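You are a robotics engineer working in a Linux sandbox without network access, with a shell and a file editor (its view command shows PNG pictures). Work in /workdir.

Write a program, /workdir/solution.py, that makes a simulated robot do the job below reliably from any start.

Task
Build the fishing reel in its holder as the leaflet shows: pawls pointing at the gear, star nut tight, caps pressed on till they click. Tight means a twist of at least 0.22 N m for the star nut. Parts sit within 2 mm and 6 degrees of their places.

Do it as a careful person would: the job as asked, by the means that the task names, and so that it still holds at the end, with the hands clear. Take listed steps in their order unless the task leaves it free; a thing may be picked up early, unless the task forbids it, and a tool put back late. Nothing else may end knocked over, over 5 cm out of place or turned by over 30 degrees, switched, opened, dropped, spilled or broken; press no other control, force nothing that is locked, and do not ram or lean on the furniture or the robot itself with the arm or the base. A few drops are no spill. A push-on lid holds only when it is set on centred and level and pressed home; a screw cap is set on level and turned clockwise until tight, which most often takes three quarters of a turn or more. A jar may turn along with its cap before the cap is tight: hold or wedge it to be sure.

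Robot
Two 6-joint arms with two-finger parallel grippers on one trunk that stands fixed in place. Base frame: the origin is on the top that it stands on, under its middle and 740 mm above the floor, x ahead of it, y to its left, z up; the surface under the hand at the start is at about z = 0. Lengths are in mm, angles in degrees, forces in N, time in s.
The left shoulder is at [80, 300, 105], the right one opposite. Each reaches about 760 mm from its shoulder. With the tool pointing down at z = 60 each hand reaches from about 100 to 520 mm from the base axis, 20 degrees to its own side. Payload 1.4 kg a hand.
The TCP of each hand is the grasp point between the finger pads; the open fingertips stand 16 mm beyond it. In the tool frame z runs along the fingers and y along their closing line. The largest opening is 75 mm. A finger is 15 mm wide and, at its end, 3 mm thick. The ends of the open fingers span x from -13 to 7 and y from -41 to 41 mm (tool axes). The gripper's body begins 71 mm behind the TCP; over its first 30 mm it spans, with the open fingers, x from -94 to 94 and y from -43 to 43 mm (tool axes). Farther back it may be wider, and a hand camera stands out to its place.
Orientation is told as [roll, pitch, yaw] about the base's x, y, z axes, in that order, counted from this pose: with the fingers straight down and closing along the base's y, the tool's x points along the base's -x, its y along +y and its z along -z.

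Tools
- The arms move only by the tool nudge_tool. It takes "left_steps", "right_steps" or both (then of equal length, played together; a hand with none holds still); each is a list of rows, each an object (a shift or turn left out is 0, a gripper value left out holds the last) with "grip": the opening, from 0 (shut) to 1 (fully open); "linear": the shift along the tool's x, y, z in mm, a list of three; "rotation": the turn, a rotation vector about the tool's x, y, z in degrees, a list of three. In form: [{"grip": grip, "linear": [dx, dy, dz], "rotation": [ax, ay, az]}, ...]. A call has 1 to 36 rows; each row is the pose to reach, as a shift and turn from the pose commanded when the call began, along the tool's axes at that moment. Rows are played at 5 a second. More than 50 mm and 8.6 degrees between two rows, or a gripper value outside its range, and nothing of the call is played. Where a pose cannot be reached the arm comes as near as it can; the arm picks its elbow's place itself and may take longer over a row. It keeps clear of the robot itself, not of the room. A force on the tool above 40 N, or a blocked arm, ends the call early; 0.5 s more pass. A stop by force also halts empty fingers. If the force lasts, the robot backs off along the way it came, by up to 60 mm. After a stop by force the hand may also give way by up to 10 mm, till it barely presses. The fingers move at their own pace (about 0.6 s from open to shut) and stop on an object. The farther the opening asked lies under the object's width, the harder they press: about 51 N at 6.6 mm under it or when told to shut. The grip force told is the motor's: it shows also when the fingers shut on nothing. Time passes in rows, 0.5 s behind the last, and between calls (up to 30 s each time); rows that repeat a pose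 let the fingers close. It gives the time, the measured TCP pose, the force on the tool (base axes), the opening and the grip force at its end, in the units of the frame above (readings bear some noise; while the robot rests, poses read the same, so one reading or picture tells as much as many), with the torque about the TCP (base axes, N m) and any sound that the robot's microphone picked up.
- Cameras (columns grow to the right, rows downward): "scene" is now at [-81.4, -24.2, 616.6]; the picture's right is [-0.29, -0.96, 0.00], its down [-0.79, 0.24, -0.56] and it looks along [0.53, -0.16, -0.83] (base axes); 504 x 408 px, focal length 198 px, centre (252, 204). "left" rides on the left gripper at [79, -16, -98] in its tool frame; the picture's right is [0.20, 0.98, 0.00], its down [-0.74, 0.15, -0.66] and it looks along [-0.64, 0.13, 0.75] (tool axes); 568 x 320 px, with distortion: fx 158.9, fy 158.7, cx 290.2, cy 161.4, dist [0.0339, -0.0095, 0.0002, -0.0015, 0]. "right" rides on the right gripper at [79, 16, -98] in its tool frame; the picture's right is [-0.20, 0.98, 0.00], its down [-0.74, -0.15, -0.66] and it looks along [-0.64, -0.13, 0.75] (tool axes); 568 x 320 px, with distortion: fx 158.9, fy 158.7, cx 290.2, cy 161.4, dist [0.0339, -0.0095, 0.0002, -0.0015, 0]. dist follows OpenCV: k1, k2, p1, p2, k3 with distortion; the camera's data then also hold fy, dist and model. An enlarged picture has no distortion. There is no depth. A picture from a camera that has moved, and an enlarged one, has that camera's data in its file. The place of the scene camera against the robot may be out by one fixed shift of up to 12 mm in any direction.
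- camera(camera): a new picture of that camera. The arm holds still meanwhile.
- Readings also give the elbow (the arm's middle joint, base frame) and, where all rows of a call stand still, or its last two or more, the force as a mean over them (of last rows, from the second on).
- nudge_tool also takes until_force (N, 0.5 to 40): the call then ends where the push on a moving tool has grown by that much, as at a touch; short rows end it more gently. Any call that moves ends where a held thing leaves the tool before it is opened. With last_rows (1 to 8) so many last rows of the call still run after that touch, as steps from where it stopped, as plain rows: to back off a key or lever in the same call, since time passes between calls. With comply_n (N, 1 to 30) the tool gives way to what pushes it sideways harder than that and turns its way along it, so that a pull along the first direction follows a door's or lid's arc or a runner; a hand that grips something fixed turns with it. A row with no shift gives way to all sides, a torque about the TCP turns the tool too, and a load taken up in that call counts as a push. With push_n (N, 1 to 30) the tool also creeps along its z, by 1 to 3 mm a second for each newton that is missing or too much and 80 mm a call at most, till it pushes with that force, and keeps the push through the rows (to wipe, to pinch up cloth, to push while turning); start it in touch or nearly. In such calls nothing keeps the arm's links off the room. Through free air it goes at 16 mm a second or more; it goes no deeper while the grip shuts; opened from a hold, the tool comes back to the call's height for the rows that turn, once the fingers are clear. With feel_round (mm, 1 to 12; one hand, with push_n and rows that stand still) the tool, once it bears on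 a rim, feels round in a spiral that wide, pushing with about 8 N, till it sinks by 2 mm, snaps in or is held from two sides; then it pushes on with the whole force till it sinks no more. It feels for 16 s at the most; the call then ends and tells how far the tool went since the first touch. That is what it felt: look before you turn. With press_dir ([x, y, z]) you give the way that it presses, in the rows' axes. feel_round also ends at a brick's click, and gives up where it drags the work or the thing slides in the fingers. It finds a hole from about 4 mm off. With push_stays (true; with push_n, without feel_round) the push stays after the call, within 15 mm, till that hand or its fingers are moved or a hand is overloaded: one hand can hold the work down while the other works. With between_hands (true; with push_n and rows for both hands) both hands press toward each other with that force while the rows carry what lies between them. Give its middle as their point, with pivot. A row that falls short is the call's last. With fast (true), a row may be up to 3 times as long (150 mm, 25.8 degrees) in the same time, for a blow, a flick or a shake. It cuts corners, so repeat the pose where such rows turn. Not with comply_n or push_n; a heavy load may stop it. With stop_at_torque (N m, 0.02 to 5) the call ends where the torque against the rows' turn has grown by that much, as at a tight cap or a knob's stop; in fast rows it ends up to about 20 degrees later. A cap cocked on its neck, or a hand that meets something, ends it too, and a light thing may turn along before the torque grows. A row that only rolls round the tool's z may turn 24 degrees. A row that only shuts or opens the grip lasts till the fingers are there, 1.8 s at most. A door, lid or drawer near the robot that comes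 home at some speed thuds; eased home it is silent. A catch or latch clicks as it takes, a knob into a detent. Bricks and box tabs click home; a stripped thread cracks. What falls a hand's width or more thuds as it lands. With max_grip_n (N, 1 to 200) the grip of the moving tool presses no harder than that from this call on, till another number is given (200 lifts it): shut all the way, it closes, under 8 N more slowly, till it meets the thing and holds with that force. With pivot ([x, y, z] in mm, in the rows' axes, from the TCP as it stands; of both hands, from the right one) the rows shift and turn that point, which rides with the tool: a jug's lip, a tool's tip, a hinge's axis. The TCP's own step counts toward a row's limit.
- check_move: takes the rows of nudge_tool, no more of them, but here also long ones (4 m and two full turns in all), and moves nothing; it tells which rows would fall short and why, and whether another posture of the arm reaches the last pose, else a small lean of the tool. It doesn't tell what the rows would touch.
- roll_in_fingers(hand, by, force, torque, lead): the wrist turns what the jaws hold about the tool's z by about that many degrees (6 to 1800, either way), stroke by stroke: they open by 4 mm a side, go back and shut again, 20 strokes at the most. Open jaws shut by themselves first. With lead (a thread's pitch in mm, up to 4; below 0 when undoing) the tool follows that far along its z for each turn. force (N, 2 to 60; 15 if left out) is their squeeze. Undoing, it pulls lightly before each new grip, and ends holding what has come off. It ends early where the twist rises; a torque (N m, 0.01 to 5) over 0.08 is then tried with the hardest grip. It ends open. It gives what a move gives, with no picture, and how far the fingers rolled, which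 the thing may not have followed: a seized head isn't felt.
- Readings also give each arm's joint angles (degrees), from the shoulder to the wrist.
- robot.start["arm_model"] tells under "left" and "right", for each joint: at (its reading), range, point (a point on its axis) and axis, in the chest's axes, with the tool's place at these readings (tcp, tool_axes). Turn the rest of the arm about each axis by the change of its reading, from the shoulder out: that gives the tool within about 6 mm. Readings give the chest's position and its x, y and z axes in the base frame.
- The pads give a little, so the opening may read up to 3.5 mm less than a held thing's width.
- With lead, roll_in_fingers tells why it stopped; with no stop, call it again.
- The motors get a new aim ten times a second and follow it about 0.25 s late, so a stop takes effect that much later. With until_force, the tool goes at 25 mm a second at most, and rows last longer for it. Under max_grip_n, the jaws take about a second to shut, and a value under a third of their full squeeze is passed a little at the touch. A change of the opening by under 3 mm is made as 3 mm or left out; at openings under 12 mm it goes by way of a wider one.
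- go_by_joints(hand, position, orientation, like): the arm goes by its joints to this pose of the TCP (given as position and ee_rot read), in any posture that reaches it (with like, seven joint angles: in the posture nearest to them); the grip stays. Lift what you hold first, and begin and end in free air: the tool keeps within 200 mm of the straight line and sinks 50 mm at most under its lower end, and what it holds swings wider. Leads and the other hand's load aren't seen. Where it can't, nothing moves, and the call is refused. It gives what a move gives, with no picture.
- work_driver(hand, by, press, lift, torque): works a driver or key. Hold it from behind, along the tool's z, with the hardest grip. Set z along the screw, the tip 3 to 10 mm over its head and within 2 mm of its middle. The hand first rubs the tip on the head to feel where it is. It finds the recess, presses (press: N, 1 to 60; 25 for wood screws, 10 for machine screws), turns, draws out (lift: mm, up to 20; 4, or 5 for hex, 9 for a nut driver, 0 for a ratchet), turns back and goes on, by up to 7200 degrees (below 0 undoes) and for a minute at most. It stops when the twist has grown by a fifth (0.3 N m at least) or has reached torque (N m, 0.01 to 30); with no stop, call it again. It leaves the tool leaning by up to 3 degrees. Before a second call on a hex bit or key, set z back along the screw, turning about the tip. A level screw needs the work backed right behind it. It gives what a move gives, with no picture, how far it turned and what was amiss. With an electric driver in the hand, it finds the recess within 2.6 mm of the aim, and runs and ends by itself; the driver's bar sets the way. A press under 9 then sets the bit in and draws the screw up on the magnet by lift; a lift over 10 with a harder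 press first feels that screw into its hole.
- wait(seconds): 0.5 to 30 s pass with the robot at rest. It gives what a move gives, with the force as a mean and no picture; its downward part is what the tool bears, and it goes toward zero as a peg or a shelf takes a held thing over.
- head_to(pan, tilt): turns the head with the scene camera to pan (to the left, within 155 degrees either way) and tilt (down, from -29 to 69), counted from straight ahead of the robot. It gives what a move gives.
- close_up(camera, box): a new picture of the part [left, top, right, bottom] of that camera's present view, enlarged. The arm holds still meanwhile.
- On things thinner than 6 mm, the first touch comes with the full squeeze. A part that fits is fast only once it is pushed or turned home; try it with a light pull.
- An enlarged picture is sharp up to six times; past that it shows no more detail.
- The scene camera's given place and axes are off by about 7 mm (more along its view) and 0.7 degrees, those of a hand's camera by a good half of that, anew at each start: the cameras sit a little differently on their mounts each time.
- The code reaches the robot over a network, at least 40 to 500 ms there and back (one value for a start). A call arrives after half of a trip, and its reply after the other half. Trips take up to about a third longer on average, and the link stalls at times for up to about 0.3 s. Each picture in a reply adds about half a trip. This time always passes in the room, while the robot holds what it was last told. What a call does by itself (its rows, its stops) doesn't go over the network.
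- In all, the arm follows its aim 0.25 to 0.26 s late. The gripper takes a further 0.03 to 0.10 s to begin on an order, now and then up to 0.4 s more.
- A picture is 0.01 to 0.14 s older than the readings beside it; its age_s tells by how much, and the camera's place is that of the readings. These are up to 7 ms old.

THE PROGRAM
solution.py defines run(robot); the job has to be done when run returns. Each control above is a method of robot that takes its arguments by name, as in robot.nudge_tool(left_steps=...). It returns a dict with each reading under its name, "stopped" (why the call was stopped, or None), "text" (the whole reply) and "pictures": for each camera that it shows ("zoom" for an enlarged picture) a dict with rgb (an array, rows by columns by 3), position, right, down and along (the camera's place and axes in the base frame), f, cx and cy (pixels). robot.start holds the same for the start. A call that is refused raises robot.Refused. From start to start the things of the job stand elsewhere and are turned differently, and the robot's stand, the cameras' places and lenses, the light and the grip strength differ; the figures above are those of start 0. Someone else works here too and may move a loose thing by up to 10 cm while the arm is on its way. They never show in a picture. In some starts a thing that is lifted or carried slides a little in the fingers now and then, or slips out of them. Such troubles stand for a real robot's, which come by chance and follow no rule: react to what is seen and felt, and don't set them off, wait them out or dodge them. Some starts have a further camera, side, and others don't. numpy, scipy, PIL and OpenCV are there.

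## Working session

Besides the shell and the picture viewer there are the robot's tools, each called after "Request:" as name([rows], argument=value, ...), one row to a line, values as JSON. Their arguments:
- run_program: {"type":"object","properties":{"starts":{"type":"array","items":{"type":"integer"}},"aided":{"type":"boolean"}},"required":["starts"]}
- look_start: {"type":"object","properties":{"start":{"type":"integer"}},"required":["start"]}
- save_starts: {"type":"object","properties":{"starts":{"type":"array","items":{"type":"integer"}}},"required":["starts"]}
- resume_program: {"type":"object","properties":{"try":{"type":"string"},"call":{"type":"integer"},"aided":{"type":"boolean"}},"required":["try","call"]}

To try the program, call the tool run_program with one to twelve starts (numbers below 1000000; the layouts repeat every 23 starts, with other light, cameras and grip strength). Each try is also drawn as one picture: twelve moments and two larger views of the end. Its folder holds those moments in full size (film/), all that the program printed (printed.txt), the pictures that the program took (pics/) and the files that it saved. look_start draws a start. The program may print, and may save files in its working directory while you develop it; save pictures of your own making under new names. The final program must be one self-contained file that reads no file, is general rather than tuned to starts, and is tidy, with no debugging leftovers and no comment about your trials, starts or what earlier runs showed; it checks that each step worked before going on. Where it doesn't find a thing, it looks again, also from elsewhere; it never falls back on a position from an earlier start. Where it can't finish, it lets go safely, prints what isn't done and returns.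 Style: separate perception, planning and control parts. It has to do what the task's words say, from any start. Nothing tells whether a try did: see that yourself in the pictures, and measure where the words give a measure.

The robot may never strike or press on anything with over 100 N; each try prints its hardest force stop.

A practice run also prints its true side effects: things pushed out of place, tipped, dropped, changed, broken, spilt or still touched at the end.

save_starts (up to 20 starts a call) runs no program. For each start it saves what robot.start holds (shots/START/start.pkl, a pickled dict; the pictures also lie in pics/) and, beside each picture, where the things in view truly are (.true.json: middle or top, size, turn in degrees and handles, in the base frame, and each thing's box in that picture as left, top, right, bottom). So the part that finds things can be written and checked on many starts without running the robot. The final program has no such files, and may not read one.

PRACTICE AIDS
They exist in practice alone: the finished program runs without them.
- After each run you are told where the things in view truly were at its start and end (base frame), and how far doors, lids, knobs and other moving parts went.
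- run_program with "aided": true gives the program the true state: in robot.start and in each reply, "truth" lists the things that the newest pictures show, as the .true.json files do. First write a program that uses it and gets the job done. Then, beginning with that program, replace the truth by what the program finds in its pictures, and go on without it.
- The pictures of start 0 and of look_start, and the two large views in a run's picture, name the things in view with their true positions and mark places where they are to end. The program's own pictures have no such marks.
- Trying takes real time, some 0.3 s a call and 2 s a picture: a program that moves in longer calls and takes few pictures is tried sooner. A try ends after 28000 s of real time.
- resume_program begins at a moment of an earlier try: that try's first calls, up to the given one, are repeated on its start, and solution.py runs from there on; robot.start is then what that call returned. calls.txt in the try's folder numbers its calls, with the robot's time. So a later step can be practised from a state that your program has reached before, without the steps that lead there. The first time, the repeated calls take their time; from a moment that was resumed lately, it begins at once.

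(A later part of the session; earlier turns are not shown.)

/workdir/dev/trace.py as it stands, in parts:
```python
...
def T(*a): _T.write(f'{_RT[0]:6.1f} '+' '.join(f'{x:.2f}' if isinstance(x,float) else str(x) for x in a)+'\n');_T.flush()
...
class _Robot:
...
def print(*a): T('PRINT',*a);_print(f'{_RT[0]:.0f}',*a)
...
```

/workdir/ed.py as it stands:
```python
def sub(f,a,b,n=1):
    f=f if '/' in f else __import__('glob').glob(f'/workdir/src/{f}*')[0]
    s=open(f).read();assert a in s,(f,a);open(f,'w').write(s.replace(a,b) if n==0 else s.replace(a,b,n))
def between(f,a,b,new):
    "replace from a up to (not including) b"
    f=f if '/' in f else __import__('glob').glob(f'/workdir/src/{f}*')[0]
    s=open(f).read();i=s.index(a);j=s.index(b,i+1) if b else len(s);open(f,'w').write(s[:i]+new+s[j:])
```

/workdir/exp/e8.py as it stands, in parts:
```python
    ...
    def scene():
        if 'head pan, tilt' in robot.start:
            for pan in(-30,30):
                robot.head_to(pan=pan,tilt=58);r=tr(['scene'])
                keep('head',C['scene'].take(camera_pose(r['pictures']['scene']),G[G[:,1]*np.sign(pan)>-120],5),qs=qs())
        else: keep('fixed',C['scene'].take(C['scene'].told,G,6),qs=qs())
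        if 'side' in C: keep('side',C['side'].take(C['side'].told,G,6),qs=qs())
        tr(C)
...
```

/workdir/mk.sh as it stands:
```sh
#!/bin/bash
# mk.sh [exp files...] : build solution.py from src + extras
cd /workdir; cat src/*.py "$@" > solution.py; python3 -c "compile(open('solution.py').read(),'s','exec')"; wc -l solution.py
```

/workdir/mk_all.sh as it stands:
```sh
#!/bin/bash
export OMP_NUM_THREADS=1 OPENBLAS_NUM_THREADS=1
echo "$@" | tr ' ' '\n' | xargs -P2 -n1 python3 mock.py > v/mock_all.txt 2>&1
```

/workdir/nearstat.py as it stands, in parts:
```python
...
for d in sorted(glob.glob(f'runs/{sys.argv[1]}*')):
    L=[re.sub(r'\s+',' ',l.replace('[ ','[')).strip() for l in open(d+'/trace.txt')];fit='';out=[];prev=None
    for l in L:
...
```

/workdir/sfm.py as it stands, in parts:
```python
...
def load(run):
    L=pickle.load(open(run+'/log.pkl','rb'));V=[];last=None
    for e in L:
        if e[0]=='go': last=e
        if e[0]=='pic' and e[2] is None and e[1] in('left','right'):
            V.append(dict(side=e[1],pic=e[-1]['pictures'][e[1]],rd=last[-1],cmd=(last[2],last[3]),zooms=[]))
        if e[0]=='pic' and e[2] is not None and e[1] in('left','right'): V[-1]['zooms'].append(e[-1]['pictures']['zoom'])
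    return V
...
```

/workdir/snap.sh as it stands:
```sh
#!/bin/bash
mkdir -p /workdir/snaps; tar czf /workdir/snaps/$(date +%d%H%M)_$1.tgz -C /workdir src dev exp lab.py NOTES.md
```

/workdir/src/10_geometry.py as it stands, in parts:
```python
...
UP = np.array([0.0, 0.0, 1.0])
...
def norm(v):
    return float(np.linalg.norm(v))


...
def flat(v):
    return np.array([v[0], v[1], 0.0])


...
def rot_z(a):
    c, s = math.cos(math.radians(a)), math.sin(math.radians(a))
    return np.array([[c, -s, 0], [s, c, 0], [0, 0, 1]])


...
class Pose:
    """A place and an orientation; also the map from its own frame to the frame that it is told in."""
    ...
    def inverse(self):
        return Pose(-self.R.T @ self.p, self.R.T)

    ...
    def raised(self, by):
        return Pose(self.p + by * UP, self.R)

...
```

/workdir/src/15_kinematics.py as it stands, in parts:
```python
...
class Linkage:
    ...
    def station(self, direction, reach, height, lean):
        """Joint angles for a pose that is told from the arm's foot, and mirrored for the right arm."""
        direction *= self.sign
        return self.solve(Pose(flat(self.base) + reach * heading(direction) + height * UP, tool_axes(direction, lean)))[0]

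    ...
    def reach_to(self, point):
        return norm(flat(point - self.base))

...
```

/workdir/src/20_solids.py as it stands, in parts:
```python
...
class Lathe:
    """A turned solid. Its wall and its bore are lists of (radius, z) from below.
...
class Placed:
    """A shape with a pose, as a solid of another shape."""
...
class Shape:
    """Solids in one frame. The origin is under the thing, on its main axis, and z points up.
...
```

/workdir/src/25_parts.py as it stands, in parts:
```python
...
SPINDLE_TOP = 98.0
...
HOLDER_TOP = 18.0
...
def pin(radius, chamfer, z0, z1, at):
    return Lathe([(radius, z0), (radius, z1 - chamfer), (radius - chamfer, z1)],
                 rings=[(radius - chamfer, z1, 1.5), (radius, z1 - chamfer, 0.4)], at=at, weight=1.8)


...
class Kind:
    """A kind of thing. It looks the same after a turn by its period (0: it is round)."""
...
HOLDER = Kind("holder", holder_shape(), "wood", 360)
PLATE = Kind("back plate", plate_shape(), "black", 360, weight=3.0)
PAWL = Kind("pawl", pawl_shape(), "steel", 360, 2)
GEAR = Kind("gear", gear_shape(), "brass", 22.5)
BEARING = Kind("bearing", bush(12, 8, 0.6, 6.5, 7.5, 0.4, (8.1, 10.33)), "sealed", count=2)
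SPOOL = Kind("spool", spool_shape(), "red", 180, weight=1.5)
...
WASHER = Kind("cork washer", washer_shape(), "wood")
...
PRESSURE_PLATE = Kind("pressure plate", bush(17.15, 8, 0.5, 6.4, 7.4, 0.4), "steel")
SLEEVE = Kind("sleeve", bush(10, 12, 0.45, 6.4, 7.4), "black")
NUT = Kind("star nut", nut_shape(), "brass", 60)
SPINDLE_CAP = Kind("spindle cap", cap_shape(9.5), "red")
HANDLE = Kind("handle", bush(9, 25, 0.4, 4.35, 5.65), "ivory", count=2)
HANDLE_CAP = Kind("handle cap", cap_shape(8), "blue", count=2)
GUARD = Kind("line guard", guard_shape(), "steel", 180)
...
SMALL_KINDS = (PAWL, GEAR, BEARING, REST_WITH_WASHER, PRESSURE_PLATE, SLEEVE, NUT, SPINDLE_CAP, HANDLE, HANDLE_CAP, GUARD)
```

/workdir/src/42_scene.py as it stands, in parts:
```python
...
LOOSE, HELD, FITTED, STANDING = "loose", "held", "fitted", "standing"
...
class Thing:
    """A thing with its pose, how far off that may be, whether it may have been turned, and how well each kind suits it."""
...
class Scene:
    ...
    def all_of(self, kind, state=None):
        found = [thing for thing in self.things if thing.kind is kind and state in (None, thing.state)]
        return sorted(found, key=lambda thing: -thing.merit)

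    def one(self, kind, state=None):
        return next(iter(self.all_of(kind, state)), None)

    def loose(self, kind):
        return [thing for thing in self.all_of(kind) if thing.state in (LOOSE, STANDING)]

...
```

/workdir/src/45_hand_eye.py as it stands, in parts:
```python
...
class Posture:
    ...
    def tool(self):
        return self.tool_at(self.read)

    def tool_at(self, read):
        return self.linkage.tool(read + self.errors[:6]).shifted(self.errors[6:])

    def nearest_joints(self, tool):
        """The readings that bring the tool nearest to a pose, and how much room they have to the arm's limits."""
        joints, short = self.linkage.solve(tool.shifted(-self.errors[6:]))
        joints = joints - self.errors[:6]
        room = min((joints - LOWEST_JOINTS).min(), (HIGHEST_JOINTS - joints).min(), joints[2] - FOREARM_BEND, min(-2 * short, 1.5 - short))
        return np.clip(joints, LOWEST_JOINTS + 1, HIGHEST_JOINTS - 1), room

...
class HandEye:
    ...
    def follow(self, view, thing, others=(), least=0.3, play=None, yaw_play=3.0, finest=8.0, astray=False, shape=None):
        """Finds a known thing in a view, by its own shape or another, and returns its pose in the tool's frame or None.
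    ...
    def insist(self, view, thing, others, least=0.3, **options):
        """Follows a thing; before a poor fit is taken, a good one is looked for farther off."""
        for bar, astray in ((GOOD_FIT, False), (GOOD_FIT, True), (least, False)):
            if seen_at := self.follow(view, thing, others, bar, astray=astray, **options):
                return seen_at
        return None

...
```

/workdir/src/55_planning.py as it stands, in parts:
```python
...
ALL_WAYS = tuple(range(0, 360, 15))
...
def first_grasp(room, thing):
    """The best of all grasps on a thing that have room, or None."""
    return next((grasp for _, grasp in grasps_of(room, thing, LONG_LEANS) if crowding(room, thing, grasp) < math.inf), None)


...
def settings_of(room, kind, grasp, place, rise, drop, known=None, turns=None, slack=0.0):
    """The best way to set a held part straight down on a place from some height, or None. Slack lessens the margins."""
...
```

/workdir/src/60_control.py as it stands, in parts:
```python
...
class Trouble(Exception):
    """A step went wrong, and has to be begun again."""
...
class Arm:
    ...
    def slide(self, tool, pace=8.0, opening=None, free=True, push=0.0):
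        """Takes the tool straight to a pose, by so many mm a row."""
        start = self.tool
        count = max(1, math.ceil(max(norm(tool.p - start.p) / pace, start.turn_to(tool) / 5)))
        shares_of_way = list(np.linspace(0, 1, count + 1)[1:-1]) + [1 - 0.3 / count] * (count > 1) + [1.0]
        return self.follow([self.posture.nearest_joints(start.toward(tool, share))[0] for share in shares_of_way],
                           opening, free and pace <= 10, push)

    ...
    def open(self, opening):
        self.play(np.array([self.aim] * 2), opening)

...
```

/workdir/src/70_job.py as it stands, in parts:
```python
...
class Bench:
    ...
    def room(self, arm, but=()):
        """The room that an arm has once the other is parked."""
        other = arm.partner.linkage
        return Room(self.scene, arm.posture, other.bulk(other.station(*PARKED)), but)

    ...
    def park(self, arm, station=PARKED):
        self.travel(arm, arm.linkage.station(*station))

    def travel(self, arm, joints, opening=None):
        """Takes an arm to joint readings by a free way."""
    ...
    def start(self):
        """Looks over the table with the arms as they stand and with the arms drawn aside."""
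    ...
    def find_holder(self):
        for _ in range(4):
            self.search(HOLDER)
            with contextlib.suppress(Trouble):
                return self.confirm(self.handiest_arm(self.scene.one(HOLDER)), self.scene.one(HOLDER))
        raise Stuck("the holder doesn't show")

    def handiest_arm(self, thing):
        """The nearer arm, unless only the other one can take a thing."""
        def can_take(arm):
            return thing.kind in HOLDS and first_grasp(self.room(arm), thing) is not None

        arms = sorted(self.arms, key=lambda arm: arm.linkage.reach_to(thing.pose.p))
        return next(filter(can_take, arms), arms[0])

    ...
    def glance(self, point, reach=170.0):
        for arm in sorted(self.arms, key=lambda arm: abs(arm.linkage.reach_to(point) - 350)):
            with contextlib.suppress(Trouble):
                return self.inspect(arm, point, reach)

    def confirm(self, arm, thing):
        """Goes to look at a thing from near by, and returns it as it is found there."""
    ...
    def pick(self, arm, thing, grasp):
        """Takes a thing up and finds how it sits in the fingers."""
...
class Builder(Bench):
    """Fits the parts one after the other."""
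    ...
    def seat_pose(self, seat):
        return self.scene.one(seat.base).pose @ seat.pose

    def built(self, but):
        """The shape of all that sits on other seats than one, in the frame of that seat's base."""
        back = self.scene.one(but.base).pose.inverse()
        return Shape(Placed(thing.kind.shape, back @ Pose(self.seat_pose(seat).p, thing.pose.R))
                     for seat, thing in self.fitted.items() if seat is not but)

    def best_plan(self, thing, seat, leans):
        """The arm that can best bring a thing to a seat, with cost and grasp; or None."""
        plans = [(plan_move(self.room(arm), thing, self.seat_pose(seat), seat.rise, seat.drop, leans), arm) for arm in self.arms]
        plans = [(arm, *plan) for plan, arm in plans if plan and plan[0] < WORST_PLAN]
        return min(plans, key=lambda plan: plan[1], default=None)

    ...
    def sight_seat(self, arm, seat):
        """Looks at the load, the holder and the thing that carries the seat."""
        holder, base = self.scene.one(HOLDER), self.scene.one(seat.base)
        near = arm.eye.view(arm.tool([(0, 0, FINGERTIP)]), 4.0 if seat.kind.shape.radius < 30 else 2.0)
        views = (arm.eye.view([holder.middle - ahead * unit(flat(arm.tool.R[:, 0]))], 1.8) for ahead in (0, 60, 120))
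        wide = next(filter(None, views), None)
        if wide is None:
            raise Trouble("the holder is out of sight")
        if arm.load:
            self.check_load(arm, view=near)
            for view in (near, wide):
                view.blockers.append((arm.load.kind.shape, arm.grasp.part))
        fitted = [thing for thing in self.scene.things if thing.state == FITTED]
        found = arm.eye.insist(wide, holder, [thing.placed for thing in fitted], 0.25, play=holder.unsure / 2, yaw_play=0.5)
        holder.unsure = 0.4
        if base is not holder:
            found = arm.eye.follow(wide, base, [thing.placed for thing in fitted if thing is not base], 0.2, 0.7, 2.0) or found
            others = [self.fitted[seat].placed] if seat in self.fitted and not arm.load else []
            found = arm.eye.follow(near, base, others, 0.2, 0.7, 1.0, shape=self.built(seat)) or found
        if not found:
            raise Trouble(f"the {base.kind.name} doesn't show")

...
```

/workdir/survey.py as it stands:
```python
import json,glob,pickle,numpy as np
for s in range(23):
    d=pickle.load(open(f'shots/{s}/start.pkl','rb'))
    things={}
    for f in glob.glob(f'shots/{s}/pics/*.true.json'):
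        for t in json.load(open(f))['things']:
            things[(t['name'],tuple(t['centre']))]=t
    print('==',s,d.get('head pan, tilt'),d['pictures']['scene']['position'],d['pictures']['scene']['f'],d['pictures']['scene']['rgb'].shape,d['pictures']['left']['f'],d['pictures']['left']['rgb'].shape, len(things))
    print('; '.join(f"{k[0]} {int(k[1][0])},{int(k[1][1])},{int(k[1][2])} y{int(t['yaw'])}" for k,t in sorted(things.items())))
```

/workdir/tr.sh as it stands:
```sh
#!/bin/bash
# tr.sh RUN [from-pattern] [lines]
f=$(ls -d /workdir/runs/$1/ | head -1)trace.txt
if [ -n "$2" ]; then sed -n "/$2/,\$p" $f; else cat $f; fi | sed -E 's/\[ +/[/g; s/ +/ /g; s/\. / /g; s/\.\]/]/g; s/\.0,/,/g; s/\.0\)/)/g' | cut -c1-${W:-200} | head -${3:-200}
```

```bash
cd /workdir && python3 - <<'E'
from ed import *
between('70','''    def built(self, but):''','''    def best_plan(self, thing, seat, leans):''','''    def built(self, but):
        """The things that sit on other seats than one, each centred on its pin."""
        for seat, thing in self.fitted.items():
            if seat is not but and seat.base is not HOLDER:
                thing.pose = Pose(self.seat_pose(seat).p, thing.pose.R)
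        return [thing for seat, thing in self.fitted.items() if seat is not but]

''')
sub('70','''        fitted = [thing for thing in self.scene.things if thing.state == FITTED]
        found = arm.eye.insist(wide, holder, [thing.placed for thing in fitted], 0.25, play=holder.unsure / 2, yaw_play=0.5)
''','''        seated = [thing.placed for thing in [self.fitted.get(seat)] if thing and thing is not arm.load]
        others = seated + [thing.placed for thing in self.built(seat)]
        found = arm.eye.insist(wide, holder, others, 0.25, play=holder.unsure / 2, yaw_play=0.5)
''')
between('70','''            found = arm.eye.follow(wide, base, [thing''','''        if not found:
            raise Trouble(f"the {base''','''            others = seated + [thing.placed for thing in self.built(seat) if thing is not base]
            found = arm.eye.follow(wide, base, others, 0.2, 0.7, 2.0) or found
            things = self.built(seat) if base.kind is PLATE else [base] + [t for t in self.built(seat) if t.pose.p[2] > base.pose.p[2]]
            whole = Shape(Placed(thing.kind.shape, base.pose.inverse() @ thing.pose) for thing in things)
            found = arm.eye.follow(near, base, seated, 0.2, 0.7, 1.0, shape=whole) or found
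''')
E
sed -n '/def sight_seat/,/def insert/p' src/70_job.py
```

```text
    def sight_seat(self, arm, seat):
        """Looks at the load, the holder and the thing that carries the seat."""
        holder, base = self.scene.one(HOLDER), self.scene.one(seat.base)
        near = arm.eye.view(arm.tool([(0, 0, FINGERTIP)]), 4.0 if seat.kind.shape.radius < 30 else 2.0)
        views = (arm.eye.view([holder.middle - ahead * unit(flat(arm.tool.R[:, 0]))], 1.8) for ahead in (0, 60, 120))
        wide = next(filter(None, views), None)
        if wide is None:
            raise Trouble("the holder is out of sight")
        if arm.load:
            self.check_load(arm, view=near)
            for view in (near, wide):
                view.blockers.append((arm.load.kind.shape, arm.grasp.part))
        seated = [thing.placed for thing in [self.fitted.get(seat)] if thing and thing is not arm.load]
        others = seated + [thing.placed for thing in self.built(seat)]
        found = arm.eye.insist(wide, holder, others, 0.25, play=holder.unsure / 2, yaw_play=0.5)
        holder.unsure = 0.4
        if base is not holder:
            others = seated + [thing.placed for thing in self.built(seat) if thing is not base]
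            found = arm.eye.follow(wide, base, others, 0.2, 0.7, 2.0) or found
            things = self.built(seat) if base.kind is PLATE else [base] + [t for t in self.built(seat) if t.pose.p[2] > base.pose.p[2]]
            whole = Shape(Placed(thing.kind.shape, base.pose.inverse() @ thing.pose) for thing in things)
            found = arm.eye.follow(near, base, seated, 0.2, 0.7, 1.0, shape=whole) or found
        if not found:
            raise Trouble(f"the {base.kind.name} doesn't show")

    def insert(self, arm, seat):
```

```bash
cd /workdir && python3 - <<'E'
from ed import *
between('70','''        seated = [thing.placed for thing in [self''','''        if not found:
            raise Trouble(f"the {base''','''        built = self.built(seat)
        seated = [self.fitted[seat]] if seat in self.fitted and not arm.load else []
        found = arm.eye.insist(wide, holder, [thing.placed for thing in seated + built], 0.25, play=holder.unsure / 2, yaw_play=0.5)
        holder.unsure = 0.4
        if base is not holder:
            for thing in [thing for thing in built if thing is base or thing.kind is SPOOL and thing.turned]:
                others = [other.placed for other in seated + built if other is not thing]
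                found = arm.eye.follow(wide, thing, others, 0.2, 0.7, 2.0) or found
            whole = Shape(Placed(thing.kind.shape, base.pose.inverse() @ thing.pose)
                          for thing in self.built(seat) if thing.pose.p[2] >= base.pose.p[2])
            found = arm.eye.follow(near, base, [thing.placed for thing in seated], 0.2, 0.7, 1.0, shape=whole) or found
''')
E
./mk.sh dev/trace.py && cat mock.py | head -80; nohup ./mk_all.sh 13 14 16 10 5:1 2 >/dev/null 2>&1 &
```

```text
3047 solution.py
"""planning-only mock: python3 mock.py LAYOUT[:seed] ...  (seed>0: shove parts about)"""
import lab
from lab import *
import re,ast,traceback
G=lab.__dict__;LOG=[];ST={}
def log(*a): LOG.append(' '.join(str(x) for x in a))
def world(s,seed):
    runs=[r for r in sorted(glob.glob('runs/0[2-9][0-9]_start*/state0.pkl')) if int(r.split('start')[1].split('/')[0])%23==s]
    run=runs[-1].split('/')[1];b=load_state(run,0);T={}
    for t in truth(s): T[t['name'],tuple(t['centre'])]=t['yaw']
    ST['boxes']=[c for n,c in T if 'box' in n];sc=b.scene;keep=[t for t in sc.things if t.state==STANDING];rng=np.random.default_rng(seed*100+s)
    for kind in {x.kind:0 for x in SEATS}:
        have=[t for t in sc.all_of(kind) if t.merit>.42][:kind.count]
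        for (n,c),y in T.items():
            if KINDS.get(n) is kind and len(have)<kind.count and all(norm(flat(t.pose.p-c))>40 for t in have): have.append(Thing(kind,Pose(flat(c)+(15*UP if kind is WASHER else 0),rot_z(y))))
        while len(have)<kind.count:
            p=np.array([rng.uniform(150,600),rng.uniform(-600,600),0])
            if all(norm(flat(t.pose.p-p))>t.kind.shape.radius+45 for t in sc.things+have) and sc.bare[cell_of(p)]: have.append(Thing(kind,Pose(p,rot_z(rng.uniform(0,360)))))
        keep+=have
    for t in keep: t.merits={t.kind:1.}
    sc.things=keep
    for t in keep:
        if seed and t.state==LOOSE and t.kind is not WASHER and rng.random()<.4:
            for _ in range(20):
                p=t.pose.p+rng.uniform(30,100)*heading(rng.uniform(0,360));pose=Pose(p,rot_z(rng.uniform(0,360)));pts=pose(t.kind.shape.corners)
                if all(o.kind.shape.distances(o.pose.inverse()(pts)).min()>15 and norm(flat(o.pose.p-p))>40 for o in keep if o is not t) and sc.bare[cell_of(pts)].mean()>.8 and norm(p)>90+t.kind.shape.radius and min(a.linkage.reach_to(p) for a in b.arms)>110+t.kind.shape.radius and min(a.linkage.reach_to(p) for a in b.arms)<700: t.pose=pose;break
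    sc.map_clutter()
    for a in b.arms:
        a.posture.errors=np.zeros(9);a.posture.read=a.linkage.station(*PARKED);a.aim=a.posture.read.copy()
    return b
def follow(s,path,opening=None,free=False,push=0.,**k):
    b=ST['b'];ST['t']+=.2*len(path)+.8
    if opening is not None: s.posture.gap=opening
    o=s.partner;room=Room(b.scene,s.posture,o.linkage.bulk(o.posture.read)) if len(path)>6 else None
    if room:
        sh,s.posture.shunned=s.posture.shunned,[];d=min(room.off_robot(q) for q in path);s.posture.shunned=sh
        if d<-4: log('  NEAR-ROBOT',round(d),s.tool.p.round())
    q=np.array(path[-1]);s.posture.read=s.aim=q
    if s.load: s.load.pose=s.tool@s.grasp.part
    return True
Arm.follow=follow
osl=Arm.slide
def slide(s,tool,*a,**k):
    r=osl(s,tool,*a,**k)
    if norm(s.tool.p-tool.p)>1.5: log('  SHORT',round(norm(s.tool.p-tool.p)),tool.p.round(),traceback.extract_stack()[-2].name)
    return r
Arm.slide=slide
Arm.relax=lambda s:None
def _open(s,g): s.posture.gap=g
Arm.open=_open
def _close(s,f): s.posture.gap=ST['w']
Arm.close=_close
Arm.touch_down=lambda s,tool,beyond=8.:(s.slide(tool.raised(-3) if s.load else tool),True)[1]
def _press(s,tool,f,beyond=3.):
    if s.load and s.load.kind is NUT: ST['turn']=0;return
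    s.slide(tool);s.clicks+=1
Arm.press=_press
osw=Arm.swing
def swing(s,tool,about,angle,push=0.,**k):
    r=osw(s,tool,about,angle,push,**k)
    if s.load: ST['turn']-=angle;ST['sw']+=1
    return r
Arm.swing=swing
Arm.twist=property(lambda s:.5 if ST['turn']>2150 else .05)
Bench.sight=lambda s,arm,t,*a,**k:True
Bench.check_load=lambda *a,**k:None
def sight_seat(s,arm,seat):
    h=s.scene.one(HOLDER)
    if not len(arm.eye.camera.pixels(arm.tool@arm.eye.mount,[h.middle])): log('  holder middle out of sight',seat.kind.name)
Builder.sight_seat=sight_seat
def lr(s,sc,p,r):
    m=np.linalg.norm(CELLS-p,axis=2)<r+50
    for c in ST['boxes']: m&=np.linalg.norm(CELLS-flat(c),axis=2)>60
    sc.bare|=m;sc.map_clutter();return sc.near(p,r)
HandEye.look_round=lr
def seated(s,kind,place,rise,others): return Fit(place,1.,100)
HandEye.seated=seated
op=Bench.pick
def pick(s,arm,t,g):
    ST['w']=g.hold.width;log(' pick',arm.side[0],t.kind.name,t.pose.p[:2].round(),'r',int(arm.linkage.reach_to(t.pose.p)),'lean',g.lean);ST['picks']+=1;ST['lean']=g.lean;return op(s,arm,t,g)
```

```bash
cd /workdir && for f in runs/0[2-3]*/trace.txt; do grep -Hn -A6 "slipped out\|left the tool" $f | grep "PRINT\|TRUTH\|TEXT" | cut -c1-190 | head -8; done | sed 's/runs\///; s/\/trace.txt//; s/  */ /g' | head -60
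```

```text
022_start24:1715:1315.5 TEXT stopped in row 2 (right hand): the held thing left the tool; the commanded pose is now the measured one
022_start24-1718-1315.5 TRUTH cork washer (283.0, -180.0, 73.0) -84.00
022_start24-1721-1317.9 TRUTH pressure plate (284.0, -180.0, 79.0) 15.00
022_start24-1722-1317.9 TRUTH spacer sleeve (284.0, -180.0, 89.0) -164.00
022_start24:1820:1372.9 TEXT stopped in row 2 (right hand): the held thing left the tool; the commanded pose is now the measured one
022_start24-1823-1372.9 TRUTH reel back plate (290.0, -180.0, 67.0) -91.00
022_start24-1824-1372.9 TRUTH check pawl (287.0, -211.0, 29.0) 61.00
022_start24-1825-1372.9 TRUTH check pawl (287.0, -148.0, 29.0) -77.00
024_start8:227: 267.5 TEXT stopped in row 4 (right hand): the held thing left the tool; the commanded pose is now the measured one
024_start8-229- 267.5 PRINT again: the arm was stopped on its way
024_start8-230- 267.5 PRINT not done: the arm was stopped on its way
025_start24:1132:1078.1 TEXT stopped in row 3 (right hand): the held thing left the tool; the commanded pose is now the measured one
025_start24:1134:1078.1 PRINT once more: the star nut slipped out of the fingers
025_start3:1103:1194.0 TEXT stopped in row 3 (right hand): the held thing left the tool; the commanded pose is now the measured one
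025_start3:1105:1194.0 PRINT once more: the star nut slipped out of the fingers
025_start3:1138:1230.8 TEXT stopped in row 3 (right hand): the held thing left the tool; the commanded pose is now the measured one
025_start3:1140:1230.8 PRINT once more: the star nut slipped out of the fingers
027_start17:120: 185.3 TEXT stopped in row 8 (right hand): the held thing left the tool; the commanded pose is now the measured one
027_start17:122: 185.3 PRINT once more: the pawl slipped out of the fingers
027_start2:304: 626.3 TEXT stopped in row 6 (left hand): the held thing left the tool; the commanded pose is now the measured one
027_start2:306: 626.3 PRINT once more: the pawl slipped out of the fingers
030_start18:916:1016.0 TEXT stopped in row 5 (right hand): the held thing left the tool; the commanded pose is now the measured one
030_start18:918:1016.0 PRINT Once more: the star nut slipped out of the fingers
030_start3:62: 82.3 TEXT stopped in row 9 (right hand): the held thing left the tool; the commanded pose is now the measured one
030_start3:64: 82.3 PRINT Once more: the back plate slipped out of the fingers
030_start3:308: 390.9 TEXT stopped in row 9 (left hand): the held thing left the tool; the commanded pose is now the measured one
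030_start3:310: 390.9 PRINT Once more: the pawl slipped out of the fingers
```

```bash
cd /workdir && cat src/10_geometry.py src/15_kinematics.py res.py
```

```text
# ======================================================================================================
# Geometry
# ======================================================================================================

UP = np.array([0.0, 0.0, 1.0])
TOOL_DOWN = np.diag([-1.0, 1.0, -1.0])


def norm(v):
    return float(np.linalg.norm(v))


def unit(v):
    v = np.asarray(v, float)
    return v / np.maximum(np.linalg.norm(v, axis=-1, keepdims=True), 1e-12)


def wrap(angle, period=360.0):
    return (angle + period / 2) % period - period / 2


def bearing_of(v):
    return math.degrees(math.atan2(v[1], v[0]))


def heading(angle):
    return np.array([math.cos(math.radians(angle)), math.sin(math.radians(angle)), 0.0])


def flat(v):
    return np.array([v[0], v[1], 0.0])


def rotation(vector):
    return cv2.Rodrigues(np.radians(np.asarray(vector, float)))[0]


def rotation_vector(matrix):
    axis = np.array([matrix[2, 1] - matrix[1, 2], matrix[0, 2] - matrix[2, 0], matrix[1, 0] - matrix[0, 1]]) / 2
    sine, cosine = norm(axis), (np.trace(matrix) - 1) / 2
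    if sine < 1e-4 and cosine < 0:
        return np.degrees(cv2.Rodrigues(matrix)[0].ravel())
    return unit(axis) * math.degrees(math.atan2(sine, cosine))


def rot_x(a):
    c, s = math.cos(math.radians(a)), math.sin(math.radians(a))
    return np.array([[1, 0, 0], [0, c, -s], [0, s, c]])


def rot_y(a):
    c, s = math.cos(math.radians(a)), math.sin(math.radians(a))
    return np.array([[c, 0, s], [0, 1, 0], [-s, 0, c]])


def rot_z(a):
    c, s = math.cos(math.radians(a)), math.sin(math.radians(a))
    return np.array([[c, -s, 0], [s, c, 0], [0, 0, 1]])


def angle_between(a, b):
    return math.degrees(math.atan2(norm(np.cross(a, b)), float(np.dot(a, b))))


def turn_onto(a, b):
    """The shortest turn that takes the direction a to the direction b."""
    return rotation(unit(np.cross(a, b)) * angle_between(a, b))


class Pose:
    """A place and an orientation; also the map from its own frame to the frame that it is told in."""

    def __init__(self, p=(0, 0, 0), R=None):
        self.p = np.array(p, float)
        self.R = np.eye(3) if R is None else np.array(R, float)

    @staticmethod
    def upright(x, y, z=0.0, yaw=0.0):
        return Pose((x, y, z), rot_z(yaw))

    def __matmul__(self, other):
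        return Pose(self.p + self.R @ other.p, self.R @ other.R)

    def __call__(self, points):
        return np.asarray(points, float) @ self.R.T + self.p

    def inverse(self):
        return Pose(-self.R.T @ self.p, self.R.T)

    def shifted(self, by):
        return Pose(self.p + by, self.R)

    def raised(self, by):
        return Pose(self.p + by * UP, self.R)

    def turned(self, R, about=None):
        about = self.p if about is None else about
        return Pose(about + R @ (self.p - about), R @ self.R)

    def toward(self, other, share):
        turn = rotation_vector(other.R @ self.R.T)
        return Pose(self.p + share * (other.p - self.p), rotation(share * turn) @ self.R)

    def turn_to(self, other):
        return norm(rotation_vector(other.R @ self.R.T))

    @property
    def axis(self):
        return self.R[:, 2]

    @property
    def tilt(self):
        return angle_between(self.axis, UP)

    @property
    def yaw(self):
        return bearing_of(turn_onto(self.axis, UP) @ self.R[:, 0])

    def levelled(self):
        return Pose(self.p, rot_z(self.yaw))


# ======================================================================================================
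# Geometry: the arm's kinematics
# ======================================================================================================

SIDES = ("left", "right")
SHOULDER_OUT, UPPER_ARM, FOREARM, FOREARM_BEND, WRIST_LINK = 20.0, 264.0, 252.24, 13.76, 74.0
WRIST_TO_TCP = np.array([44.0, 0.0, 166.4])
LOWEST_JOINTS = np.array([-148.0, -88.0, 2.0, -88.0, -88.0, -118.0])
HIGHEST_JOINTS = np.array([148.0, 118.0, 175.0, 88.0, 88.0, 118.0])


def tool_axes(direction, lean=0.0, roll=0.0):
    """Fingers down with the camera looking along a compass direction, then leant that way, then rolled."""
    return rot_z(direction) @ rot_y(-lean) @ rot_z(roll) @ TOOL_DOWN


class Linkage:
    """One arm. Its joints: turn, shoulder, elbow, wrist pitch, wrist swing, wrist roll."""

    def __init__(self, side):
        self.side = side
        self.sign = 1 if side == "left" else -1
        self.base = np.array([60.0, 300.0 * self.sign, 105.0])

    def chain(self, q):
        """The shoulder, elbow, pitch and wrist points, and the tool's pose."""
        turn = rot_z(q[0])
        shoulder = self.base + SHOULDER_OUT * turn[:, 0]
        elbow = shoulder + UPPER_ARM * turn @ rot_y(q[1])[:, 2]
        pitch = elbow + FOREARM * turn @ rot_y(q[1] + q[2] - FOREARM_BEND)[:, 2]
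        link = turn @ rot_y(q[1] + q[2] + q[3])
        wrist = pitch + WRIST_LINK * link[:, 2]
        axes = link @ rot_x(-q[4]) @ rot_z(q[5])
        return shoulder, elbow, pitch, wrist, Pose(wrist + axes @ WRIST_TO_TCP, axes)

    def links(self, q):
        """The arm from the shoulder to the back of the hand, as rods."""
        shoulder, elbow, pitch, wrist, tool = self.chain(q)
        bend = elbow + 60 * rot_z(q[0]) @ rot_y(q[1] + q[2] - 90)[:, 2]
        return [Capsule(shoulder, elbow, 44), Capsule(elbow, bend, 50), Capsule(bend, pitch, 38),
                Capsule(pitch, wrist, 44), Capsule(wrist, wrist + 40 * tool.axis, 46)]

    def bulk(self, q):
        """The whole arm, from its foot to its fingertips, as rods."""
        tool = self.tool(q)
        hand = [Capsule(tool((-50, 0, -85)), tool((70, 0, -100)), 52), Capsule(tool((0, 0, -50)), tool.p, 42)]
        return [Capsule(flat(self.base), self.base, 42)] + self.links(q) + hand

    def station(self, direction, reach, height, lean):
        """Joint angles for a pose that is told from the arm's foot, and mirrored for the right arm."""
        direction *= self.sign
        return self.solve(Pose(flat(self.base) + reach * heading(direction) + height * UP, tool_axes(direction, lean)))[0]

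    def tool(self, q):
        return self.chain(q)[4]

    def solve(self, pose):
        """Joint angles for a pose, and by how much the arm is too short for it."""
        wrist = pose.p - pose.R @ WRIST_TO_TCP - self.base
        turn = bearing_of(wrist)
        axes = rot_z(-turn) @ pose.R
        swing = math.degrees(math.asin(np.clip(axes[1, 2], -1, 1)))
        slope = math.degrees(math.atan2(axes[0, 2], axes[2, 2])) % 360
        link = rot_y(slope)
        roll = bearing_of(rot_x(swing) @ link.T @ axes[:, 0])
        out = math.hypot(wrist[0], wrist[1]) - SHOULDER_OUT - WRIST_LINK * link[0, 2]
        up = wrist[2] - WRIST_LINK * link[2, 2]
        span = math.hypot(out, up)
        bend = math.acos(np.clip((span ** 2 - UPPER_ARM ** 2 - FOREARM ** 2) / (2 * UPPER_ARM * FOREARM), -1, 1))
        shoulder = math.degrees(math.atan2(out, up)
                                - math.atan2(FOREARM * math.sin(bend), UPPER_ARM + FOREARM * math.cos(bend)))
        elbow = math.degrees(bend) + FOREARM_BEND
        return np.array([turn, shoulder, elbow, slope - shoulder - elbow, swing, roll]), span - UPPER_ARM - FOREARM

    def twist(self, q, point):
        """The shift (mm) of a point on the tool, and the tool's turn, for a degree of each joint."""
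        shoulder, elbow, pitch, wrist, tool = self.chain(q)
        across = heading(q[0] + 90)
        swing = -rot_z(q[0]) @ rot_y(q[1] + q[2] + q[3])[:, 0]
        axes = np.array([UP, across, across, across, swing, tool.axis])
        points = np.array([self.base, shoulder, elbow, pitch, wrist, wrist])
        return np.vstack([np.radians(np.cross(axes, point - points).T), axes.T])

    def reach_to(self, point):
        return norm(flat(point - self.base))

    def direction_to(self, point):
        return bearing_of(point - self.base)
import sys,glob,pickle,base64,zlib,os
run,k=sys.argv[1],int(sys.argv[2]);d=glob.glob(f'runs/{run}*')[0];b=open(f'{d}/state{k}.pkl','rb').read()
open('dev/resume.py','w').write(f"import base64,zlib\n_RESUME=({k},pickle.loads(zlib.decompress(base64.b64decode({base64.b64encode(zlib.compress(b))!r}))))\n")
os.system('./mk.sh dev/trace.py dev/resume.py '+' '.join(sys.argv[3:]));print('try',d.split('/')[-1],'call',pickle.loads(b)['n'])
```

```bash
cd /workdir && W=150 ./tr.sh 030_start18 "stopped in row 5" 30 | cut -c1-150; echo; W=150 ./tr.sh 030_start3 "stopped in row 9" 12 | cut -c1-150; echo;  W=150 ./tr.sh 030_start3 "390.9 TEXT" 12 | cut -c1-150; cat v/mock_all.txt; ls exp; cat exp/survey.py
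```

```text
1016.0 TEXT stopped in row 5 (right hand): the held thing left the tool; the commanded pose is now the measured one
1016.0 STOPPED stopped in row 5 (right hand): the held thing left the tool; the commanded pose is now the measured one
1016.0 PRINT Once more: the star nut slipped out of the fingers
1020.7 slide [0 0 12] miss [0.7 -0.2 1.8] 0.20 F [-4.3 -0.1 -0.1] tip z 62.04
1020.7 travel right [[557, -319, 145]]
1023.0 follow #288 handle ok 0.65 100 tool [-1 0.6 -0.3] [0.1 0.2 0.1] thing [2.5 -5 ] 0.00
1023.0 follow #289 washer rest ok 0.59 243 tool [-0.9 1 0.1] [0.2 0.2 0 ] thing [1 -2.2] -0.70
1023.0 follow #290 handle ok 0.65 102 tool [-0.1 0 -0 ] [0 0 -0] thing [0.3 -0.1] -0.00
1023.0 round #291 ['handle 0.62 [667.8 -252.8]', 'washer rest 0.62 [557.2 -274.8]', 'handle 0.59 [627.7 -422.3]', 'star nut 0.49 [649.3 -349.4]'] err 
1023.0 plan star nut None
1023.0 travel right [[614, -346, 80]]
1027.4 follow #292 washer rest ok 0.90 46 tool [1.8 -0.6 1 ] [-0 -0.3 -0.1] thing [-2.3 1.2] -0.10
1027.4 follow #293 handle ok 0.69 143 tool [0.4 -0.1 0.9] [-0.1 -0.1 0.1] thing [-1.3 0.3] -0.00
1027.4 follow #294 star nut ok 0.65 196 tool [0.3 -0.1 0.6] [0 -0.1 -0 ] thing [-3.4 1.3] 0.00
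1027.4 round #295 ['washer rest 0.62 [554.8 -273.7]', 'handle 0.59 [626.3 -422 ]', 'star nut 0.49 [645.9 -348.1]'] err [-0.8 0.5 -0.8 3.9 2.8 -1.5 10.
1027.4 plan star nut None
1027.4 PICK right star nut [645.9 -348.1 0 ] r 587 way -6 lean 31 spare 6.00
1027.4 travel right [[639, -346, 38]]
1030.5 follow #296 star nut ok 0.62 416 tool [-0.3 -0.3 0.4] [-0 0.1 -0 ] thing [0.8 2.8] 0.30
1032.6 slide [0.7 3.4 -2.1] miss [1.7 1 2.2] 0.40 F [-2.4 0.2 -1.5] tip z 23.10
1034.4 slide [-1.6 -1 -8.2] miss [-1.5 0 -1.5] 0.30 F [3.9 -0.1 0 ] tip z 13.47
1034.4 follow #297 star nut ok 0.63 407 tool [-0.3 0.7 -0.4] [0 0.1 0 ] thing [0.2 -0.6] -0.00
1036.6 slide [2 -1.3 -7.6] miss [2.4 -1.7 3.8] 0.60 F [1.7 -0.7 -0.4] tip z 9.27
1038.8 slide [-2.3 1.7 -11.8] miss [0.9 0.4 3.1] 0.20 F [0.6 0.7 5.4] tip z 0.52
1038.8 felt 0.49
1040.1 slide [-1.1 -0.3 1.4] miss [-0.9 -1.6 1.5] 0.20 F [-1.5 -0.2 -1.4] tip z 3.03
1041.5 slide [0.8 1.6 -1.5] miss [0.7 0.3 1.7] 0.20 F [3.7 -0.5 0.5] tip z 3.15
1043.2 closed 42.40 53.70
1043.2 TRUTH star nut (641, -344, 16) -41.00
1045.0 slide [0 0 12] miss [-1.3 -0 -0.8] 0.30 F [-0.5 0.5 -2.3] load z 11.26

 82.3 TEXT stopped in row 9 (right hand): the held thing left the tool; the commanded pose is now the measured one
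 82.3 STOPPED stopped in row 9 (right hand): the held thing left the tool; the commanded pose is now the measured one
 82.3 PRINT Once more: the back plate slipped out of the fingers
 86.2 slide [0 0 12] miss [-0.5 -1.2 -1.4] 0.20 F [0 -0.3 -0.6] tip z 107.45
 86.2 travel right [[198, -100, 144]]
 88.2 follow #21 holder ok 0.73 416 tool [-0.2 0.4 1.9] [-0 -0 -0] thing [1 -1] -0.60
 88.2 follow #22 gear ok 0.54 62 tool [0.2 0.2 0.1] [0.1 -0 -0.1] thing [-1.1 -1.2] -0.00
 88.2 round #23 ['holder 0.68 [284.9 -183.1]', 'gear 0.70 [327.6 96 ]', 'back plate 0.68 [218.3 17.4]'] err [-0.2 1 0.1 0.8 1.7 2.1 1.2 -7 2.4]
 88.2 plan back plate ('right', 0.5, 10)
 88.2 travel right [[193, -31, 129]]
 92.0 follow #24 holder ok 0.75 146 tool [-0.1 -0.8 0.1] [-0.1 0.1 -0.1] thing [-0.1 1.7] 0.20
 92.0 follow #25 back plate ok 0.67 837 tool [0.4 -0 -0.4] [-0 -0.1 -0.1] thing [-1.8 1 ] 0.40

e1.py
e10.py
e11.py
e12.py
e13.py
e2.py
e3.py
e4.py
e5.py
e6.py
e7.py
e8.py
e9.py
far.py
probe.py
survey.py
def run(robot):
    b=Builder(_Robot(robot))
    try:
        b.start();b.find_holder()
        for kind in {s.kind:0 for s in SEATS}:
            T('==== SEARCH',kind.name)
            for _ in b.looks(kind):
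                if sum(t.merit>=SURE for t in b.scene.loose(kind))>=kind.count: break
            else: print('missing',kind.name)
    except Exception: print(traceback.format_exc()[-600:])
    pickle.dump(_state(b),open('state0.pkl','wb'));pickle.dump(_TR,open('truth.pkl','wb'))
```

```bash
cd /workdir && cat > exp/drop.py <<'E'
_NM={'pawl':'check pawl','gear':'ratchet gear','bearing':'ball bearing','spool':'line spool','sleeve':'spacer sleeve','handle':'reel handle','back plate':'reel back plate'}
def _tr(r,kind):
    tr=r.get('truth') or [];tr=tr['things'] if isinstance(tr,dict) else tr
    return [t for t in tr if t['name']==_NM.get(kind.name,kind.name)]
def _drop(b,R,arm,k):
    h=b.scene.one(HOLDER);kind=arm.load.kind;place=h.pose.raised(HOLDER_TOP+SPINDLE_TOP+15)
    st=settings_of(b.room(arm),kind,arm.grasp,place,5,0,turns=ALL_WAYS)
    goal=arm.posture.nearest_joints(place@Pose(R=rot_z(st.turn))@arm.grasp.part.inverse())[0] if st else arm.linkage.station(0,250,150,20)
    P=[];of=arm.follow;arm.follow=lambda path,*a,**kw:(P.append(path),True)[1]
    try: b.travel(arm,goal)
    finally: del arm.follow
    path=P[0];k=min(k,len(path)-2);thing=arm.load;at=(arm.posture.tool_at(path[k])@arm.grasp.part).p;w=arm.grasp.hold.width;arm.load=None
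    on=R.nudge_tool
    def nt(**kw):
        rows=kw[arm.side+'_steps'];rows[min(k,len(rows)-1)]['grip']=min(1,(w+8)/75);return on(**kw)
    R.nudge_tool=nt
    try: arm.follow(path[:k+2])
    finally: del R.nudge_tool
    R.wait(seconds=2);b.scene.things.remove(thing);arm.slide(arm.tool.raised(15),free=False)
    seen=_tr(R.camera(camera=arm.side),kind)+_tr(R.camera(camera='scene'),kind)
    seen=[t for t in seen if all(norm(flat(o.pose.p-t['centre']))>25 for o in b.scene.all_of(kind)) and all(norm(np.array(t['centre'])-p)>8 for p in _D)]
    if not seen:
        b.park(arm);seen=[t for pan in(-30,30) for t in _tr((R.head_to(pan=pan,tilt=57) if b.has_head else 0,R.camera(camera='scene'))[1],kind)]
        seen=[t for t in seen if all(norm(flat(o.pose.p-t['centre']))>25 for o in b.scene.all_of(kind)) and all(norm(np.array(t['centre'])-p)>8 for p in _D)]
    if not seen: return T('DROP',kind.name,'from',at,'LOST')
    t=min(seen,key=lambda t:norm(flat(at-t['centre'])));c=np.array(t['centre'],float);_D.append(c)
    T('DROP',kind.name,'row',k,'from',at,'to',c,'dist',int(norm(flat(c-at))),'tilt',t.get('tilt',0),'holder',h.pose.inverse()(c)[:2].astype(int),t)
    for reach in(170,70): b.glance(flat(c),reach)
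    t2=[x for x in _tr(R.camera(camera=arm.side),kind) if norm(np.array(x['centre'])-c)<60];T('REST',t2)
    _L.append(dict(kind=kind.name,truth=(t2 or [t])[0],n=_N[0],at=at));pickle.dump(_L,open('drops.pkl','wb'))
    b.scene.things=[o for o in b.scene.things if not(o.state==LOOSE and norm(flat(o.pose.p-c))<20 and o.kind in SMALL_KINDS)]
    ob=Thing(Kind('dropped',Shape([Lathe([(20,0),(20,25)],rings=[(20,0,1)])]),'steel'),Pose(flat(c)+max(c[2]-15,0)*UP));ob.state=FITTED;b.scene.things.append(ob)
_D=[];_L=[]
def run(robot):
    R=_Robot(robot);b=Builder(R);rng=np.random.default_rng(int(abs(robot.start['left_position'][0])*100))
    try:
        b.start();b.find_holder()
        for kind in [HANDLE,HANDLE_CAP,PAWL,SLEEVE,SPINDLE_CAP,GUARD,BEARING,NUT,PRESSURE_PLATE,GEAR,WASHER,HANDLE,HANDLE_CAP,PAWL,BEARING,SPOOL,PLATE]:
            try:
                ts=[t for t in b.scene.loose(kind) if t.merit>.4 and all(norm(flat(t.pose.p-c))>25 for c in _D) and min(a.linkage.reach_to(t.pose.p) for a in b.arms)<640]
                if not ts: continue
                arm=b.handiest_arm(ts[0]);t=b.confirm(arm,ts[0]);g=first_grasp(b.room(arm),t)
                if not g: continue
                b.pick(arm,t,g);_drop(b,R,arm,int(rng.integers(3,9)))
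            except Trouble as e:
                T('trouble',e)
                for a in b.arms:
                    if a.load: a.load=None;a.open(60)
    except Exception: print(traceback.format_exc()[-700:])
    pickle.dump(_TR,open('truth.pkl','wb'))
E
sleep 100; cat v/mock_all.txt
```

```text
14 OK holder r [612, 351] grips 11 down pawl press hi ['cork washer38']  cpu 49
13 FAIL the sleeve isn't fitted holder r [321, 554] grips 0 down  hi [] {'PRINT Once more: no free way for the arm': 20} cpu 61
16 FAIL the pawl isn't fitted holder r [302, 614] grips 0 down  hi [] {"PRINT Once more: the pawl can't be brought to its place": 20} cpu 49
10 OK holder r [309, 609] grips 11 down pawl gear beari handl line  hi []  cpu 55
5:1 OK holder r [610, 357] grips 11 down star  spind hi []  cpu 46
```

```bash
cd /workdir && ./snap.sh ctx11a && ./mk.sh dev/trace.py exp/drop.py && python3 -c "import solution" && tail -22 v/mock13.txt | cut -c1-200 | head -12; grep -v "plan\|travel" v/mock16.txt | head -20 | cut -c1-200; sed -n 80,140p mock.py
```

```text
3097 solution.py
 pick r sleeve [   7. -219.] r 96 lean -8
  PRINT Once more: no free way for the arm
 pick r sleeve [   7. -219.] r 96 lean -8
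  PRINT Once more: no free way for the arm
 pick r sleeve [   7. -219.] r 96 lean -8
  PRINT Once more: no free way for the arm
 pick r sleeve [   7. -219.] r 96 lean -8
  PRINT Once more: no free way for the arm
 pick r sleeve [   7. -219.] r 96 lean -8
  PRINT Once more: no free way for the arm
 pick r sleeve [   7. -219.] r 96 lean -8
  PRINT Once more: no free way for the arm
== back plate
 pick l back plate [516. 393.] r 464 lean 17
== pawl
 pick l pawl [416. 457.] r 388 lean 3
== pawl
 stroke pawl 80 False
 stroke pawl 80 False
  PRINT Once more: the pawl can't be brought to its place
 stroke pawl 80 False
 stroke pawl 80 False
  PRINT Once more: the pawl can't be brought to its place
 stroke pawl 80 False
 stroke pawl 80 False
  PRINT Once more: the pawl can't be brought to its place
 stroke pawl 80 False
 stroke pawl 80 False
  PRINT Once more: the pawl can't be brought to its place
 stroke pawl 80 False
 stroke pawl 80 False
  PRINT Once more: the pawl can't be brought to its place
    ST['w']=g.hold.width;log(' pick',arm.side[0],t.kind.name,t.pose.p[:2].round(),'r',int(arm.linkage.reach_to(t.pose.p)),'lean',g.lean);ST['picks']+=1;ST['lean']=g.lean;return op(s,arm,t,g)
Bench.pick=pick
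osd=Bench.set_down
def sd(s,arm,p,*a): log(' set_down',p.p[:2].round(),arm.load.kind.name);ST['sd'].append(arm.load.kind.name[:5]);return osd(s,arm,p,*a)
Bench.set_down=sd
oi=Builder.insert
def ins(s,arm,seat):
    if arm.grasp.lean>24: ST['hi'].append(f'{seat.kind.name}{arm.grasp.lean}')
    oi(s,arm,seat);t=s.fitted[seat]
    if seat.kind is not NUT:
        for a in (arm,):
            if plan_press(s.room(a,[t]),seat.kind,Pose(s.seat_pose(seat).p,t.pose.R),max(seat.rise-seat.kind.shape.height,seat.drop)+8) is None: log('  NO-PRESS',seat.kind.name)
Builder.insert=ins
og=Builder.grip_nut
def gn(s,arm,*a): ST['w']=38;ST['grips']+=1;return og(s,arm,*a)
Builder.grip_nut=gn
ops=G['plan_stroke']
def ps(room,t,*a):
    r=ops(room,t,*a);log(' stroke',t.kind.name,int(room.posture.linkage.reach_to(t.pose.p)),bool(r));return r
G['plan_stroke']=ps
G['print']=lambda *a:log('  PRINT',*a)
if __name__=='__main__':
  for arg in sys.argv[1:]:
    s,seed=(list(map(int,arg.split(':')))+[0])[:2];LOG.clear();b=world(s,seed);ST.update(b=b,t=0,picks=0,sd=[],hi=[],turn=0,sw=0,grips=0);t0=time.time();res='OK'
    try:
        b.find_holder()
        for seat in STEPS: log('==',seat.kind.name);b.fit(seat)
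    except (Stuck,Trouble) as e: res=f'FAIL {e}'
    except Exception: res='CRASH '+traceback.format_exc()[-700:]
    b.finish();open(f'v/mock{arg}.txt','w').write('\n'.join(LOG)+'\n')
    import collections
    odd=collections.Counter(re.sub(r'-?\d+\.?','',l).replace('[','').replace(']','').strip()[:60] for l in LOG if l.startswith('  '))
    sys.stdout.write(f"{arg} {res} holder r {[int(a.linkage.reach_to(b.scene.one(HOLDER).pose.p)) for a in b.arms]} grips {ST['grips']} down {' '.join(ST['sd'])} hi {ST['hi']} {dict(odd) or ''} cpu {time.time()-t0:.0f}\n");sys.stdout.flush()
```

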